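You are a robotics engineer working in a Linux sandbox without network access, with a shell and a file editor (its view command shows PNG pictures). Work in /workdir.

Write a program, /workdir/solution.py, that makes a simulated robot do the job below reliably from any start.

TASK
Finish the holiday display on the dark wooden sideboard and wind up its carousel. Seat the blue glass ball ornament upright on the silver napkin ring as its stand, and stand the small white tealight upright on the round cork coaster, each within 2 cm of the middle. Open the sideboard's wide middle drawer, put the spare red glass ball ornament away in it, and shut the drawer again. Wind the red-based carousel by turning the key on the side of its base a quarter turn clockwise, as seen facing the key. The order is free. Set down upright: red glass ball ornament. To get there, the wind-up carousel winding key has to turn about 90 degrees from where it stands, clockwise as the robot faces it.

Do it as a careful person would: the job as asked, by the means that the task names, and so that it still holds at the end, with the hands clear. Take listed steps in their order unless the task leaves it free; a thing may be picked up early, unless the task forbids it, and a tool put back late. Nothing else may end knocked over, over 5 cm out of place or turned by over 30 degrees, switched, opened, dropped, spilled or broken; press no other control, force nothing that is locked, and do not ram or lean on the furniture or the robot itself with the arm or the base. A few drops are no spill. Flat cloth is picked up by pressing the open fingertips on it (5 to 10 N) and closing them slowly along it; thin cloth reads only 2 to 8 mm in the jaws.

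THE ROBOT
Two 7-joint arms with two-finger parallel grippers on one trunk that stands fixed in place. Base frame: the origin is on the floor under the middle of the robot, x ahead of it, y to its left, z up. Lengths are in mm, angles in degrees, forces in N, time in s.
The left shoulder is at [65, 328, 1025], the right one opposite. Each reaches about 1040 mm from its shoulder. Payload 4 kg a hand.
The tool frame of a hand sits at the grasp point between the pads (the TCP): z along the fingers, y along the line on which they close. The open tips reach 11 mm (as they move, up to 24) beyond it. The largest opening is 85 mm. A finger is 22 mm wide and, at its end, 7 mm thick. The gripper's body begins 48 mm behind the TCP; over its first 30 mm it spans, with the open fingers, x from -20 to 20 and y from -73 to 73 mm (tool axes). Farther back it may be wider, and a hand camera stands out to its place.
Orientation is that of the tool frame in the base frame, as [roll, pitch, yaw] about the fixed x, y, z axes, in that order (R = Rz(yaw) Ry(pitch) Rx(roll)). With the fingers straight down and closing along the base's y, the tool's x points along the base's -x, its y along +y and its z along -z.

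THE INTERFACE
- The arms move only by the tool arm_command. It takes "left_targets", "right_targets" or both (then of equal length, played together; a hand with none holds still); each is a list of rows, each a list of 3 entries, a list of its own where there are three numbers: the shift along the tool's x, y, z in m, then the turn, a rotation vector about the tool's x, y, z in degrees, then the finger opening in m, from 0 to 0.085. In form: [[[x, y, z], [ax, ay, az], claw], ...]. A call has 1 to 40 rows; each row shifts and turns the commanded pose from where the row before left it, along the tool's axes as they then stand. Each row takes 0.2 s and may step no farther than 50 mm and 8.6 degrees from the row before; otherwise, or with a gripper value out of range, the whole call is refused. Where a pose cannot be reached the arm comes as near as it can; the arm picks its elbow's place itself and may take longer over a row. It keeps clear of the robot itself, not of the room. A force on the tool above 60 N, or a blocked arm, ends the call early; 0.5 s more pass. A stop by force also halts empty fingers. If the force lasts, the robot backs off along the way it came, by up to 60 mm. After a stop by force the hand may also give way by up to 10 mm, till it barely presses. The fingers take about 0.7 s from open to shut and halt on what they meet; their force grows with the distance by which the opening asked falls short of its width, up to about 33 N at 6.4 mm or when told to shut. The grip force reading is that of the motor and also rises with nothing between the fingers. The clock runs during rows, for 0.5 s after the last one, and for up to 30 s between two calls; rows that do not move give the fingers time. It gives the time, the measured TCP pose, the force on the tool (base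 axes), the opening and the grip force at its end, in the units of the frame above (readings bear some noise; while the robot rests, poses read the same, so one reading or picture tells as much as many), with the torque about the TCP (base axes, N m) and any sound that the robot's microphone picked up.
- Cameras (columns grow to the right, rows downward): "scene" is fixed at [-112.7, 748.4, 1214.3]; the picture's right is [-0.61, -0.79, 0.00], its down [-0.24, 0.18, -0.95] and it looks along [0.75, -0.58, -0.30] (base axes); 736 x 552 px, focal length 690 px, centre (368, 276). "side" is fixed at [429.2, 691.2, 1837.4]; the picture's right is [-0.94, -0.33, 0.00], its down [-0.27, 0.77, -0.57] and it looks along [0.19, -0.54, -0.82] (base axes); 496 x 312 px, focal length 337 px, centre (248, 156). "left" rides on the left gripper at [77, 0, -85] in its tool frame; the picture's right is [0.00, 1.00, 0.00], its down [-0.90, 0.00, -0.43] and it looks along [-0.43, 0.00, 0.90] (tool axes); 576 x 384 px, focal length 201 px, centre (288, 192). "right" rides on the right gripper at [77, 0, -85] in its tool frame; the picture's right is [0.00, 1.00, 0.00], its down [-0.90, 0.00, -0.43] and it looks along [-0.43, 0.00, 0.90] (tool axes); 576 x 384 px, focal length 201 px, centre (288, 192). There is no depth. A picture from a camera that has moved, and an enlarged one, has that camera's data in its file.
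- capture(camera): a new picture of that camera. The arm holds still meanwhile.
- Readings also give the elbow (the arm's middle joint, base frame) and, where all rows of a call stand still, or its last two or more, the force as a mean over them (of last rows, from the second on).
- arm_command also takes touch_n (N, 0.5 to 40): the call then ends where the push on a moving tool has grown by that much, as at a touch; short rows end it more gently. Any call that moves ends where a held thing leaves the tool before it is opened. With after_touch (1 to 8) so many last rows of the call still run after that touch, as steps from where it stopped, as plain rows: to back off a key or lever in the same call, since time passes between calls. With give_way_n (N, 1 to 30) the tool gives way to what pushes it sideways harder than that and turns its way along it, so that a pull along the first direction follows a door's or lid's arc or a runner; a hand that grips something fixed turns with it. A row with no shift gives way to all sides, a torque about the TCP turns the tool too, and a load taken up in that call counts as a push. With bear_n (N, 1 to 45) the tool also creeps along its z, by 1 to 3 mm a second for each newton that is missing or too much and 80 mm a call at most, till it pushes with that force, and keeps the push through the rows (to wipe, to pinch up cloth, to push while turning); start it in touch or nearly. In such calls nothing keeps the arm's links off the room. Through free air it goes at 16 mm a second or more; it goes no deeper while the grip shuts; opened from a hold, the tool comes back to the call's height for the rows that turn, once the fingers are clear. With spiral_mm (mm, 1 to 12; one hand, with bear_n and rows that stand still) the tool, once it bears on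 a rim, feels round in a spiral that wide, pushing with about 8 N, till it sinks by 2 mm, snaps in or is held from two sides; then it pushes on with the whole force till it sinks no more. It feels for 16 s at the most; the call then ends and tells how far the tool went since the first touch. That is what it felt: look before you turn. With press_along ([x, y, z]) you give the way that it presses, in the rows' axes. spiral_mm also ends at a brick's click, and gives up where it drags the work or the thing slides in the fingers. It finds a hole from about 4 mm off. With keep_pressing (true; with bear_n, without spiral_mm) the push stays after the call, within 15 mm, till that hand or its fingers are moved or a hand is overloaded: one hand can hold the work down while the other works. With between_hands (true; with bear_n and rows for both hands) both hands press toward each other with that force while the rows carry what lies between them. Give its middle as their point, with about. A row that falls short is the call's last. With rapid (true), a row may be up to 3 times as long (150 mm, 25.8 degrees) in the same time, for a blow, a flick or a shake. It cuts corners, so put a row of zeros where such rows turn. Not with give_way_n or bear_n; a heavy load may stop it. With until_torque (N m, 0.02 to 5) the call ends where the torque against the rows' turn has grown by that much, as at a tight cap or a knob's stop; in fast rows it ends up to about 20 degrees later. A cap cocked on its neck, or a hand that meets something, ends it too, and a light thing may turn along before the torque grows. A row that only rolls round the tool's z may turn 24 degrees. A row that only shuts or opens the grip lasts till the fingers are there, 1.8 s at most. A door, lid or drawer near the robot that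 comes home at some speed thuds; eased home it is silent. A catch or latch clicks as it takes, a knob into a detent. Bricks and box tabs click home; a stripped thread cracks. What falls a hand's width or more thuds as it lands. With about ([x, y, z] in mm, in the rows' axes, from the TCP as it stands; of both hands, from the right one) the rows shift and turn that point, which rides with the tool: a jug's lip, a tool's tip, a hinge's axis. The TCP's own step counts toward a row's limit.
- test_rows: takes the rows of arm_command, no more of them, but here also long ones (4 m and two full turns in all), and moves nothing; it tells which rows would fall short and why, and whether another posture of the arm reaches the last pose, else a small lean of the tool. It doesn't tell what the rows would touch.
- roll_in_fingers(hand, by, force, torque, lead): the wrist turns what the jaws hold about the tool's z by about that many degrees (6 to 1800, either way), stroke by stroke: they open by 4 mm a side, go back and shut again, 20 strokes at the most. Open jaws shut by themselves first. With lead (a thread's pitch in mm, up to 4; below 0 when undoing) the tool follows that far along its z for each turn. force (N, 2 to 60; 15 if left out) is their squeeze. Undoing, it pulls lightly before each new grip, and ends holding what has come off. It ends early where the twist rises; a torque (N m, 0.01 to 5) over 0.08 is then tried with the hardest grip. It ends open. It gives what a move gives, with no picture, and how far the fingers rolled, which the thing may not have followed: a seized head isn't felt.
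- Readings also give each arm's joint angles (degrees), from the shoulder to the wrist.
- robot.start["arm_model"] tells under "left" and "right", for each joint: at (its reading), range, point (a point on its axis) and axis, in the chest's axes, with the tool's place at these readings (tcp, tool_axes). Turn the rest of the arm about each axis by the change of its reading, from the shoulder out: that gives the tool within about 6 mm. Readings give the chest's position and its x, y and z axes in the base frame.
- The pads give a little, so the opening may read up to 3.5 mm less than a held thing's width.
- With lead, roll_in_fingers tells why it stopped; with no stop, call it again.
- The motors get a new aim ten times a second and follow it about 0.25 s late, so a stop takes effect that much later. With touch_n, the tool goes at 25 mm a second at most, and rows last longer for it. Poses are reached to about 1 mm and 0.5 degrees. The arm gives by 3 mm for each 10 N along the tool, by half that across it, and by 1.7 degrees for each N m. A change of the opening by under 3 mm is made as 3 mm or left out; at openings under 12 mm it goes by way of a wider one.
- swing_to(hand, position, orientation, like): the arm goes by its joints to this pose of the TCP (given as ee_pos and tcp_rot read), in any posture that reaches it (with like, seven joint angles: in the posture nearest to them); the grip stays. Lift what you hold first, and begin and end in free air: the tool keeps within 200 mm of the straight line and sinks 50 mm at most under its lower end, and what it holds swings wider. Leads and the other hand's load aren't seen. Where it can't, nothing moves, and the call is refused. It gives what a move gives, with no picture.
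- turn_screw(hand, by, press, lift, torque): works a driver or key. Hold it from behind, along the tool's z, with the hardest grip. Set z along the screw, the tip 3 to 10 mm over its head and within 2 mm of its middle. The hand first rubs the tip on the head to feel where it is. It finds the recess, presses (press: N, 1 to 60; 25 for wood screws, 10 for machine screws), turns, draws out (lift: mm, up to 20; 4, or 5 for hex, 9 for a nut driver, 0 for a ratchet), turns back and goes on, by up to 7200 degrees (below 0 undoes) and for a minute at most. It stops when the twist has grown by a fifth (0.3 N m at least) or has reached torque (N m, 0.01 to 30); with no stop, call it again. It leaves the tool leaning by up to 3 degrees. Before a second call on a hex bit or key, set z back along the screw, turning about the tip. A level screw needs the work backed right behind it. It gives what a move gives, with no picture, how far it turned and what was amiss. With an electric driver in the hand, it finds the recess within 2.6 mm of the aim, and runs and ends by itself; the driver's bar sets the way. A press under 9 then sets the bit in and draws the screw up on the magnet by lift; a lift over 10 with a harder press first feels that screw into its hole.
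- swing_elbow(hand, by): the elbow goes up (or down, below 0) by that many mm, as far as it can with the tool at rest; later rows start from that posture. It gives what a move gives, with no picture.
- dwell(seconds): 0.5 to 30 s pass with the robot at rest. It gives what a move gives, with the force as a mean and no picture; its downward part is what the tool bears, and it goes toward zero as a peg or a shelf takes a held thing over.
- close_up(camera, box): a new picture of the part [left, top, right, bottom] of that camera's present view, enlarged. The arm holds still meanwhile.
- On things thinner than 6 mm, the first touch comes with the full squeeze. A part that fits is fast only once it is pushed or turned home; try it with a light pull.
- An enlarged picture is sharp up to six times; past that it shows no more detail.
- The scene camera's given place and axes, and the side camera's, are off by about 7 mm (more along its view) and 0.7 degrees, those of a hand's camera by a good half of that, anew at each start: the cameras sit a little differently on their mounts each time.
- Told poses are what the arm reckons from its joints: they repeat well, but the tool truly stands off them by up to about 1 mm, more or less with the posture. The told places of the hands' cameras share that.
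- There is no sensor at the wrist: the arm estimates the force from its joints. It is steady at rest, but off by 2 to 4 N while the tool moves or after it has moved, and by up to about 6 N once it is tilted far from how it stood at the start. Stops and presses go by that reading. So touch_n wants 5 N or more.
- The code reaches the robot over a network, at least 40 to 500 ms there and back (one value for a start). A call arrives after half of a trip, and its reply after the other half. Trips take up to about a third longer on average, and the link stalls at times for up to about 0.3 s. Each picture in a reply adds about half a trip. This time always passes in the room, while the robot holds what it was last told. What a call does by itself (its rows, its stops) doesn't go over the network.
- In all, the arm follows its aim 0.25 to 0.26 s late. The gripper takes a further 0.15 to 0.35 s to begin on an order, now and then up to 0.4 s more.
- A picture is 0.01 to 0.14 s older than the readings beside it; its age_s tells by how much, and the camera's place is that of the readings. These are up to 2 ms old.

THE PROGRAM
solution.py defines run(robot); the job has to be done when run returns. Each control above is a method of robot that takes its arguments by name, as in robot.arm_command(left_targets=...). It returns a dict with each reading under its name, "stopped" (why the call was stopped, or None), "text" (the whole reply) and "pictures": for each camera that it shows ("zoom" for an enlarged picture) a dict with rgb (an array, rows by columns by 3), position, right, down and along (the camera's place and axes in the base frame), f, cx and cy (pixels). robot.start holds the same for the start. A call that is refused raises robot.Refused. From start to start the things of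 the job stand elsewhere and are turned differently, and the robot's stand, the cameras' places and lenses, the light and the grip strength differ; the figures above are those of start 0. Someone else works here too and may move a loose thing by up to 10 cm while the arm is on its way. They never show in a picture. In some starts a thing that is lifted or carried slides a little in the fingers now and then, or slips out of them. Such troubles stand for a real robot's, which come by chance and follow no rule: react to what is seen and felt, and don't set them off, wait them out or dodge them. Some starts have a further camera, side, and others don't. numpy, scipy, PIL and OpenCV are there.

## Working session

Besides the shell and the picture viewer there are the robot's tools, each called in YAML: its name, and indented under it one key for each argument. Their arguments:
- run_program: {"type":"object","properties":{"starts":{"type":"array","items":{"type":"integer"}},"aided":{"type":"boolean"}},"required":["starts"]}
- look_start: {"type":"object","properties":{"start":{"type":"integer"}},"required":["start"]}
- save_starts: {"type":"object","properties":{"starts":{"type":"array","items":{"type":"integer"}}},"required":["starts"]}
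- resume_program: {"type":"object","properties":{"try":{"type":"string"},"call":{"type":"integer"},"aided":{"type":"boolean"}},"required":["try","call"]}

Start 0 reads:
time: 0.0
left_ee_pos: [380.4, 259.2, 1179.2]
left_tcp_rot: [-179.9, 0.1, -180.0]
left_wrist_force: [0.0, 0.0, 0.0]
left_torque: [0.0, 0.0, 0.0]
left_finger_gap: 85.2
left_finger_force: 0.1
left_joint angles: [114.7, -13.7, 84.5, 81.6, 13.9, 99.4, 151.9]
left_elbow: [109.0, 410.0, 1435.1]
right_ee_pos: [362.1, -103.4, 1187.6]
right_tcp_rot: [180.0, 0.0, 179.9]
right_wrist_force: [0.0, 0.0, 0.0]
right_torque: [0.0, 0.0, 0.0]
right_finger_gap: 85.2
right_finger_force: 0.0
right_joint angles: [34.6, 9.5, -2.7, 70.1, 0.5, 100.5, 142.8]
right_elbow: [119.9, -295.1, 1439.9]
chest position: [-0.1, 0.2, 1024.8]
chest axes: [[1.0, -0.0004, 0.0], [0.0004, 1.0, 0.0], [0.0, 0.0, 1.0]]
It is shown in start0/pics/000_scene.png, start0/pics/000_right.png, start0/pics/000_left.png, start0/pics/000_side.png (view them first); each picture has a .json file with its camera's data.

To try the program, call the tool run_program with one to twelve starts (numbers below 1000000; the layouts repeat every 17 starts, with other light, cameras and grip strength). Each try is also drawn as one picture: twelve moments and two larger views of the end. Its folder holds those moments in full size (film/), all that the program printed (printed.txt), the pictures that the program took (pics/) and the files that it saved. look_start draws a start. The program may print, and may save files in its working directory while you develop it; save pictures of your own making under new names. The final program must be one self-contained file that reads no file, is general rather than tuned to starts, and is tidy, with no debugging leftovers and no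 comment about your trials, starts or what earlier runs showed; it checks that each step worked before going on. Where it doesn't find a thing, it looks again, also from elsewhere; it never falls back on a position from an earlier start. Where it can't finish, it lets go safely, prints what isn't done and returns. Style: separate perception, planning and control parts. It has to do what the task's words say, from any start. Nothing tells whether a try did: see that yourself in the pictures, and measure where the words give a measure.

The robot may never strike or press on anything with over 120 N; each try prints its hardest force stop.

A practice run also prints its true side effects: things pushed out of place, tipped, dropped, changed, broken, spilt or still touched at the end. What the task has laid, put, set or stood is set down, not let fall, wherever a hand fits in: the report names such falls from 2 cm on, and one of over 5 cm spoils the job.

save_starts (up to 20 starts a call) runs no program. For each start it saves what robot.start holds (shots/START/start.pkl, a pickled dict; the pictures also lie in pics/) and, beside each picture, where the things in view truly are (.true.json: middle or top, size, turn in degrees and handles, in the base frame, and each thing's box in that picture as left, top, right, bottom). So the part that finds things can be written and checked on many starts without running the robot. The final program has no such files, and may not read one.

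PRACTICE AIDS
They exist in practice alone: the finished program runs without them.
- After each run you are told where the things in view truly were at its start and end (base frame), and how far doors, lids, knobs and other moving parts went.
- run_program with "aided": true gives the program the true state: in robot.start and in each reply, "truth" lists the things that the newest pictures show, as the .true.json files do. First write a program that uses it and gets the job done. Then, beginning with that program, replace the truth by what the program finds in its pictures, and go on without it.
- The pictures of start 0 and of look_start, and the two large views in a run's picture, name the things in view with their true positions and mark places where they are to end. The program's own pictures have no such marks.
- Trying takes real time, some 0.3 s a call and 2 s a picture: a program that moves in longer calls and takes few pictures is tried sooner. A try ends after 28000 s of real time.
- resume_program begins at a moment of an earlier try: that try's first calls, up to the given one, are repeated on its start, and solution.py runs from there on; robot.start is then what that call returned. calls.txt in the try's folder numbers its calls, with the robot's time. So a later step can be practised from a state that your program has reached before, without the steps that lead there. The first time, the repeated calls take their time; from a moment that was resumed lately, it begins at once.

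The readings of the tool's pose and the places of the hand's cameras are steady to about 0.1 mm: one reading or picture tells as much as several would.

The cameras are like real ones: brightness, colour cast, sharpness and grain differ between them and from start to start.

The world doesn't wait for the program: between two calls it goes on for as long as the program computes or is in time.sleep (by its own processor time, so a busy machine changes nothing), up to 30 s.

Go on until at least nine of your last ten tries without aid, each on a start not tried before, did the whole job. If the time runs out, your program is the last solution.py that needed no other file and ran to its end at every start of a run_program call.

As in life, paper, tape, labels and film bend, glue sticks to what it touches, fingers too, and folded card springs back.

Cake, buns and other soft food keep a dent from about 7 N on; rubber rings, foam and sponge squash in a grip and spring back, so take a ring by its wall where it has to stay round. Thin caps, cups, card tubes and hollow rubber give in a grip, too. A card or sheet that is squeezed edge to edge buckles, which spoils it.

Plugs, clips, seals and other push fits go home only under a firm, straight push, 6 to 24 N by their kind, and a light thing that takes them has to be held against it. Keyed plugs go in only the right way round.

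```bash
cd /workdir; ls -laR . | head -50; for f in start0/pics/*.json; do echo $f; cat $f; echo; done; nproc; free -g; python3 -V; pip list 2>/dev/null
```

```text
.:
total 16
drwxr-xr-x  4 agent agent 4096 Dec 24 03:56 .
drwxr-xr-x 22 root  root  4096 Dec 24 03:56 ..
drwxr-xr-x  2 agent agent 4096 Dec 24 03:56 pics
drwxr-xr-x  3 agent agent 4096 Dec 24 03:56 start0

./pics:
total 8
drwxr-xr-x 2 agent agent 4096 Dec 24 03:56 .
drwxr-xr-x 4 agent agent 4096 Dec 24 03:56 ..

./start0:
total 12
drwxr-xr-x 3 agent agent 4096 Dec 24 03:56 .
drwxr-xr-x 4 agent agent 4096 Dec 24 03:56 ..
drwxr-xr-x 2 agent agent 4096 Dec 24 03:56 pics

./start0/pics:
total 1568
drwxr-xr-x 2 agent agent   4096 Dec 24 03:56 .
drwxr-xr-x 3 agent agent   4096 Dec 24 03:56 ..
-rw-r--r-- 1 agent agent    191 Jan  1  1970 000_left.json
-rw-r--r-- 1 agent agent 375706 Jan  1  1970 000_left.png
-rw-r--r-- 1 agent agent    196 Jan  1  1970 000_right.json
-rw-r--r-- 1 agent agent 331144 Jan  1  1970 000_right.png
-rw-r--r-- 1 agent agent    198 Jan  1  1970 000_scene.json
-rw-r--r-- 1 agent agent 612416 Jan  1  1970 000_scene.png
-rw-r--r-- 1 agent agent    196 Jan  1  1970 000_side.json
-rw-r--r-- 1 agent agent 257635 Jan  1  1970 000_side.png
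start0/pics/000_left.json
{"position": [304.2, 258.9, 1263.5], "right": [0.0001, 1.0, -0.0024], "down": [0.902, 0.001, 0.4315], "along": [0.4315, -0.0021, -0.902], "f": 201.1, "cx": 288.0, "cy": 192.0, "age_s": 0.024}
start0/pics/000_right.json
{"position": [285.6, -103.7, 1272.0], "right": [0.0026, 1.0, -0.0012], "down": [0.9026, -0.0019, 0.4306], "along": [0.4305, -0.0022, -0.9026], "f": 201.1, "cx": 288.0, "cy": 192.0, "age_s": 0.046}
start0/pics/000_scene.json
{"position": [-112.7, 748.4, 1214.3], "right": [-0.6119, -0.7909, 0.0], "down": [-0.2382, 0.1843, -0.9536], "along": [0.7542, -0.5835, -0.3011], "f": 689.9, "cx": 368.0, "cy": 276.0, "age_s": 0.024}
start0/pics/000_side.json
{"position": [429.2, 691.2, 1837.4], "right": [-0.9435, -0.3313, 0.0], "down": [-0.2711, 0.7719, -0.575], "along": [0.1905, -0.5425, -0.8182], "f": 337.4, "cx": 248.0, "cy": 156.0, "age_s": 0.048}
2
               total        used        free      shared  buff/cache   available
Mem:               3           0           3           0           0           3
Swap:              0           0           0
Python 3.13.15
```

View /workdir/start0/pics/000_scene.png

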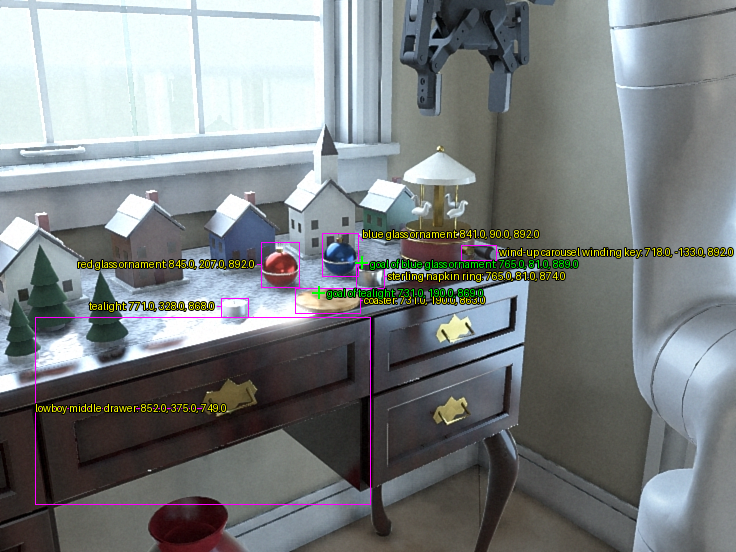

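View /workdir/start0/pics/000_right.png

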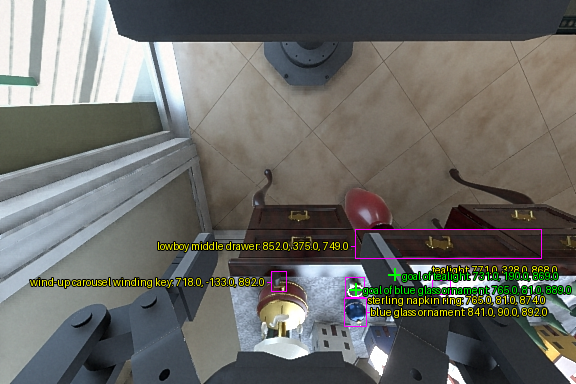

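View /workdir/start0/pics/000_left.png

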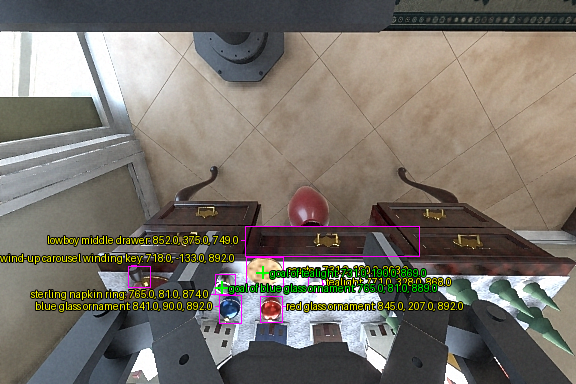

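View /workdir/start0/pics/000_side.png

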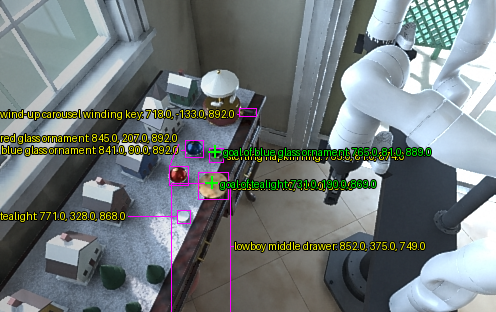

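save_starts:
  starts: [0,1,2,3,4,5,6,7,8,9,10,11,12,13,14,15,16,17,18,19]

```text
shots/0: start.pkl, pics/000_scene.true.json, pics/000_right.true.json, pics/000_left.true.json, pics/000_side.true.json
shots/1: start.pkl, pics/000_scene.true.json, pics/000_right.true.json, pics/000_left.true.json, pics/000_side.true.json
shots/2: start.pkl, pics/000_scene.true.json, pics/000_right.true.json, pics/000_left.true.json, pics/000_side.true.json
shots/3: start.pkl, pics/000_scene.true.json, pics/000_right.true.json, pics/000_left.true.json, pics/000_side.true.json
shots/4: start.pkl, pics/000_scene.true.json, pics/000_right.true.json, pics/000_left.true.json, pics/000_side.true.json
shots/5: start.pkl, pics/000_scene.true.json, pics/000_right.true.json, pics/000_left.true.json, pics/000_side.true.json
shots/6: start.pkl, pics/000_scene.true.json, pics/000_right.true.json, pics/000_left.true.json, pics/000_side.true.json
shots/7: start.pkl, pics/000_scene.true.json, pics/000_right.true.json, pics/000_left.true.json, pics/000_side.true.json
shots/8: start.pkl, pics/000_scene.true.json, pics/000_right.true.json, pics/000_left.true.json, pics/000_side.true.json
shots/9: start.pkl, pics/000_scene.true.json, pics/000_right.true.json, pics/000_left.true.json, pics/000_side.true.json
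shots/10: start.pkl, pics/000_scene.true.json, pics/000_right.true.json, pics/000_left.true.json, pics/000_side.true.json
shots/11: start.pkl, pics/000_scene.true.json, pics/000_right.true.json, pics/000_left.true.json, pics/000_side.true.json
shots/12: start.pkl, pics/000_scene.true.json, pics/000_right.true.json, pics/000_left.true.json, pics/000_side.true.json
shots/13: start.pkl, pics/000_scene.true.json, pics/000_right.true.json, pics/000_left.true.json, pics/000_side.true.json
shots/14: start.pkl, pics/000_scene.true.json, pics/000_right.true.json, pics/000_left.true.json, pics/000_side.true.json
shots/15: start.pkl, pics/000_scene.true.json, pics/000_right.true.json, pics/000_left.true.json, pics/000_side.true.json
shots/16: start.pkl, pics/000_scene.true.json, pics/000_right.true.json, pics/000_left.true.json, pics/000_side.true.json
shots/17: start.pkl, pics/000_scene.true.json, pics/000_right.true.json, pics/000_left.true.json, pics/000_side.true.json
shots/18: start.pkl, pics/000_scene.true.json, pics/000_right.true.json, pics/000_left.true.json, pics/000_side.true.json
shots/19: start.pkl, pics/000_scene.true.json, pics/000_right.true.json, pics/000_left.true.json, pics/000_side.true.json
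```

```bash
cd /workdir; ls shots/0 shots/0/pics; cat shots/0/pics/000_scene.true.json; echo; python3 -c "
import pickle, numpy as np, cv2, scipy
print(np.__version__, cv2.__version__, scipy.__version__)
s=pickle.load(open('shots/0/start.pkl','rb'))
for k,v in s.items():
    if k=='pictures':
        for c,p in v.items(): print(c,{a:(b.shape if hasattr(b,'shape') else b) for a,b in p.items()})
    else: print(k,':',v)
"; python3 -c "import matplotlib"; python3 -c "import numba"; python3 -c "import sklearn"; which gcc g++ cc
```

```text
shots/0:
pics
start.pkl

shots/0/pics:
000_left.json
000_left.png
000_left.true.json
000_right.json
000_right.png
000_right.true.json
000_scene.json
000_scene.png
000_scene.true.json
000_side.json
000_side.png
000_side.true.json
{"time_s": 0.0, "things": [{"name": "lowboy middle drawer", "centre": [852.0, 375.0, 749.0], "handles": [[685.0, 375.0, 754.0]], "moves": "slides", "axis": [-1.0, 0.0, 0.0], "now": 0.0, "shut_open": [0.0, 320.0], "box": [35, 317, 370, 504]}, {"name": "blue glass ornament", "centre": [841.0, 90.0, 892.0], "size": [60.0, 60.0, 65.0], "yaw": 180.0, "tilt": 0, "foot_top_z": [860.0, 925.0], "box": [322, 233, 358, 276]}, {"name": "sterling napkin ring", "centre": [765.0, 81.0, 874.0], "size": [48.0, 42.0, 28.0], "yaw": 177.0, "tilt": 0, "foot_top_z": [860.0, 888.0], "box": [356, 264, 384, 288]}, {"name": "tealight", "centre": [771.0, 328.0, 868.0], "size": [38.0, 38.0, 17.0], "yaw": 111.0, "tilt": 0, "foot_top_z": [860.0, 877.0], "box": [221, 298, 248, 317]}, {"name": "coaster", "centre": [731.0, 190.0, 863.0], "size": [100.0, 100.0, 6.0], "yaw": 180.0, "tilt": 0, "foot_top_z": [860.0, 866.0], "box": [295, 288, 360, 313]}, {"name": "red glass ornament", "centre": [845.0, 207.0, 892.0], "size": [60.0, 60.0, 65.0], "yaw":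 175.0, "tilt": 0, "foot_top_z": [860.0, 925.0], "box": [261, 242, 299, 287]}, {"name": "wind-up carousel winding key", "centre": [718.0, -133.0, 892.0], "handles": [[710.0, -136.0, 892.0]], "moves": "turns", "axis": [1.0, 0.0, 0.0], "pivot": [750.0, -120.0, 892.0], "now": 0.1, "shut_open": [0.0, 360.0], "box": [461, 245, 496, 260]}]}
2.3.5 4.12.0 1.16.1
stopped : None
text : time: 0.0
left_ee_pos: [380.4, 259.2, 1179.2]
left_tcp_rot: [-179.9, 0.1, -180.0]
left_wrist_force: [0.0, 0.0, 0.0]
left_torque: [0.0, 0.0, 0.0]
left_finger_gap: 85.2
left_finger_force: 0.1
left_joint angles: [114.7, -13.7, 84.5, 81.6, 13.9, 99.4, 151.9]
left_elbow: [109.0, 410.0, 1435.1]
right_ee_pos: [362.1, -103.4, 1187.6]
right_tcp_rot: [180.0, 0.0, 179.9]
right_wrist_force: [0.0, 0.0, 0.0]
right_torque: [0.0, 0.0, 0.0]
right_finger_gap: 85.2
right_finger_force: 0.0
right_joint angles: [34.6, 9.5, -2.7, 70.1, 0.5, 100.5, 142.8]
right_elbow: [119.9, -295.1, 1439.9]
chest position: [-0.1, 0.2, 1024.8]
chest axes: [[1.0, -0.0004, 0.0], [0.0004, 1.0, 0.0], [0.0, 0.0, 1.0]]
time : 0.0
left_ee_pos : [380.4, 259.2, 1179.2]
left_tcp_rot : [-179.9, 0.1, -180.0]
left_wrist_force : [0.0, 0.0, 0.0]
left_torque : [0.0, 0.0, 0.0]
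left_finger_gap : 85.2
left_finger_force : 0.1
left_joint angles : [114.7, -13.7, 84.5, 81.6, 13.9, 99.4, 151.9]
left_elbow : [109.0, 410.0, 1435.1]
right_ee_pos : [362.1, -103.4, 1187.6]
right_tcp_rot : [180.0, 0.0, 179.9]
right_wrist_force : [0.0, 0.0, 0.0]
right_torque : [0.0, 0.0, 0.0]
right_finger_gap : 85.2
right_finger_force : 0.0
right_joint angles : [34.6, 9.5, -2.7, 70.1, 0.5, 100.5, 142.8]
right_elbow : [119.9, -295.1, 1439.9]
chest position : [-0.1, 0.2, 1024.8]
chest axes : [[1.0, -0.0004, 0.0], [0.0004, 1.0, 0.0], [0.0, 0.0, 1.0]]
scene {'position': (3,), 'right': (3,), 'down': (3,), 'along': (3,), 'f': 689.9, 'cx': 368.0, 'cy': 276.0, 'age_s': 0.024, 'rgb': (552, 736, 3)}
right {'position': (3,), 'right': (3,), 'down': (3,), 'along': (3,), 'f': 201.1, 'cx': 288.0, 'cy': 192.0, 'age_s': 0.046, 'rgb': (384, 576, 3)}
left {'position': (3,), 'right': (3,), 'down': (3,), 'along': (3,), 'f': 201.1, 'cx': 288.0, 'cy': 192.0, 'age_s': 0.024, 'rgb': (384, 576, 3)}
side {'position': (3,), 'right': (3,), 'down': (3,), 'along': (3,), 'f': 337.4, 'cx': 248.0, 'cy': 156.0, 'age_s': 0.048, 'rgb': (312, 496, 3)}
arm_model : {'left': {'at': [114.68, -13.74, 84.5, 81.56, 13.86, 99.4, 151.94], 'range': [[-175.0, 175.0], [-126.0, 126.0], [-175.0, 175.0], [2.0, 145.0], [-175.0, 175.0], [-117.0, 117.0], [-175.0, 175.0]], 'point': [[60.0, 330.0, -128.4], [64.9, 327.8, 0.0], [91.5, 370.5, 204.4], [109.3, 410.5, 410.2], [287.6, 308.7, 446.2], [379.8, 259.5, 463.6], [380.0, 259.2, 296.2]], 'axis': [[0.0, 0.0, -1.0], [0.9087, -0.4175, 0.0], [0.0991, 0.2158, 0.9714], [0.4907, 0.8386, -0.2364], [0.8708, -0.463, 0.1651], [0.4695, 0.8829, -0.0002], [0.0015, -0.001, -1.0]], 'slides': [False, False, False, False, False, False, False], 'tcp': [380.2, 259.0, 154.1], 'tool_axes': [[-1.0, -0.001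, -0.0015], [-0.001, 1.0, -0.001], [0.0015, -0.001, -1.0]]}, 'right': {'at': [34.59, 9.47, -2.67, 70.05, 0.46, 100.46, 142.77], 'range': [[-175.0, 175.0], [-126.0, 126.0], [-175.0, 175.0], [2.0, 145.0], [-175.0, 175.0], [-117.0, 117.0], [-175.0, 175.0]], 'point': [[60.0, -330.0, -128.4], [63.1, -334.4, 0.0], [95.2, -320.0, 207.5], [119.8, -295.3, 415.1], [279.3, -166.5, 453.1], [362.2, -103.4, 472.3], [362.2, -103.3, 304.9]], 'axis': [[0.0, 0.0, 1.0], [-0.5677, 0.8232, 0.0], [-0.1355, -0.0934, -0.9864], [-0.605, 0.7962, 0.0077], [-0.7838, -0.5938, -0.182], [-0.6038, 0.7971, -0.0003], [-0.0005, 0.0, 1.0]], 'slides': [False, False, False, False, False, False, False], 'tcp': [362.3, -103.3, 162.8], 'tool_axes': [[-1.0, 0.0015, -0.0005], [0.0015, 1.0, 0.0], [0.0005, 0.0, -1.0]]}}Traceback (most recent call last):
  File "<string>", line 1, in <module>
    import matplotlib
ModuleNotFoundError: No module named 'matplotlib'
Traceback (most recent call last):
  File "<string>", line 1, in <module>
    import numba
ModuleNotFoundError: No module named 'numba'
Traceback (most recent call last):
  File "<string>", line 1, in <module>
    import sklearn
ModuleNotFoundError: No module named 'sklearn'
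which: no gcc in (/usr/local/sbin:/usr/local/bin:/usr/sbin:/usr/bin:/sbin:/bin)
which: no g++ in (/usr/local/sbin:/usr/local/bin:/usr/sbin:/usr/bin:/sbin:/bin)
which: no cc in (/usr/local/sbin:/usr/local/bin:/usr/sbin:/usr/bin:/sbin:/bin)
```

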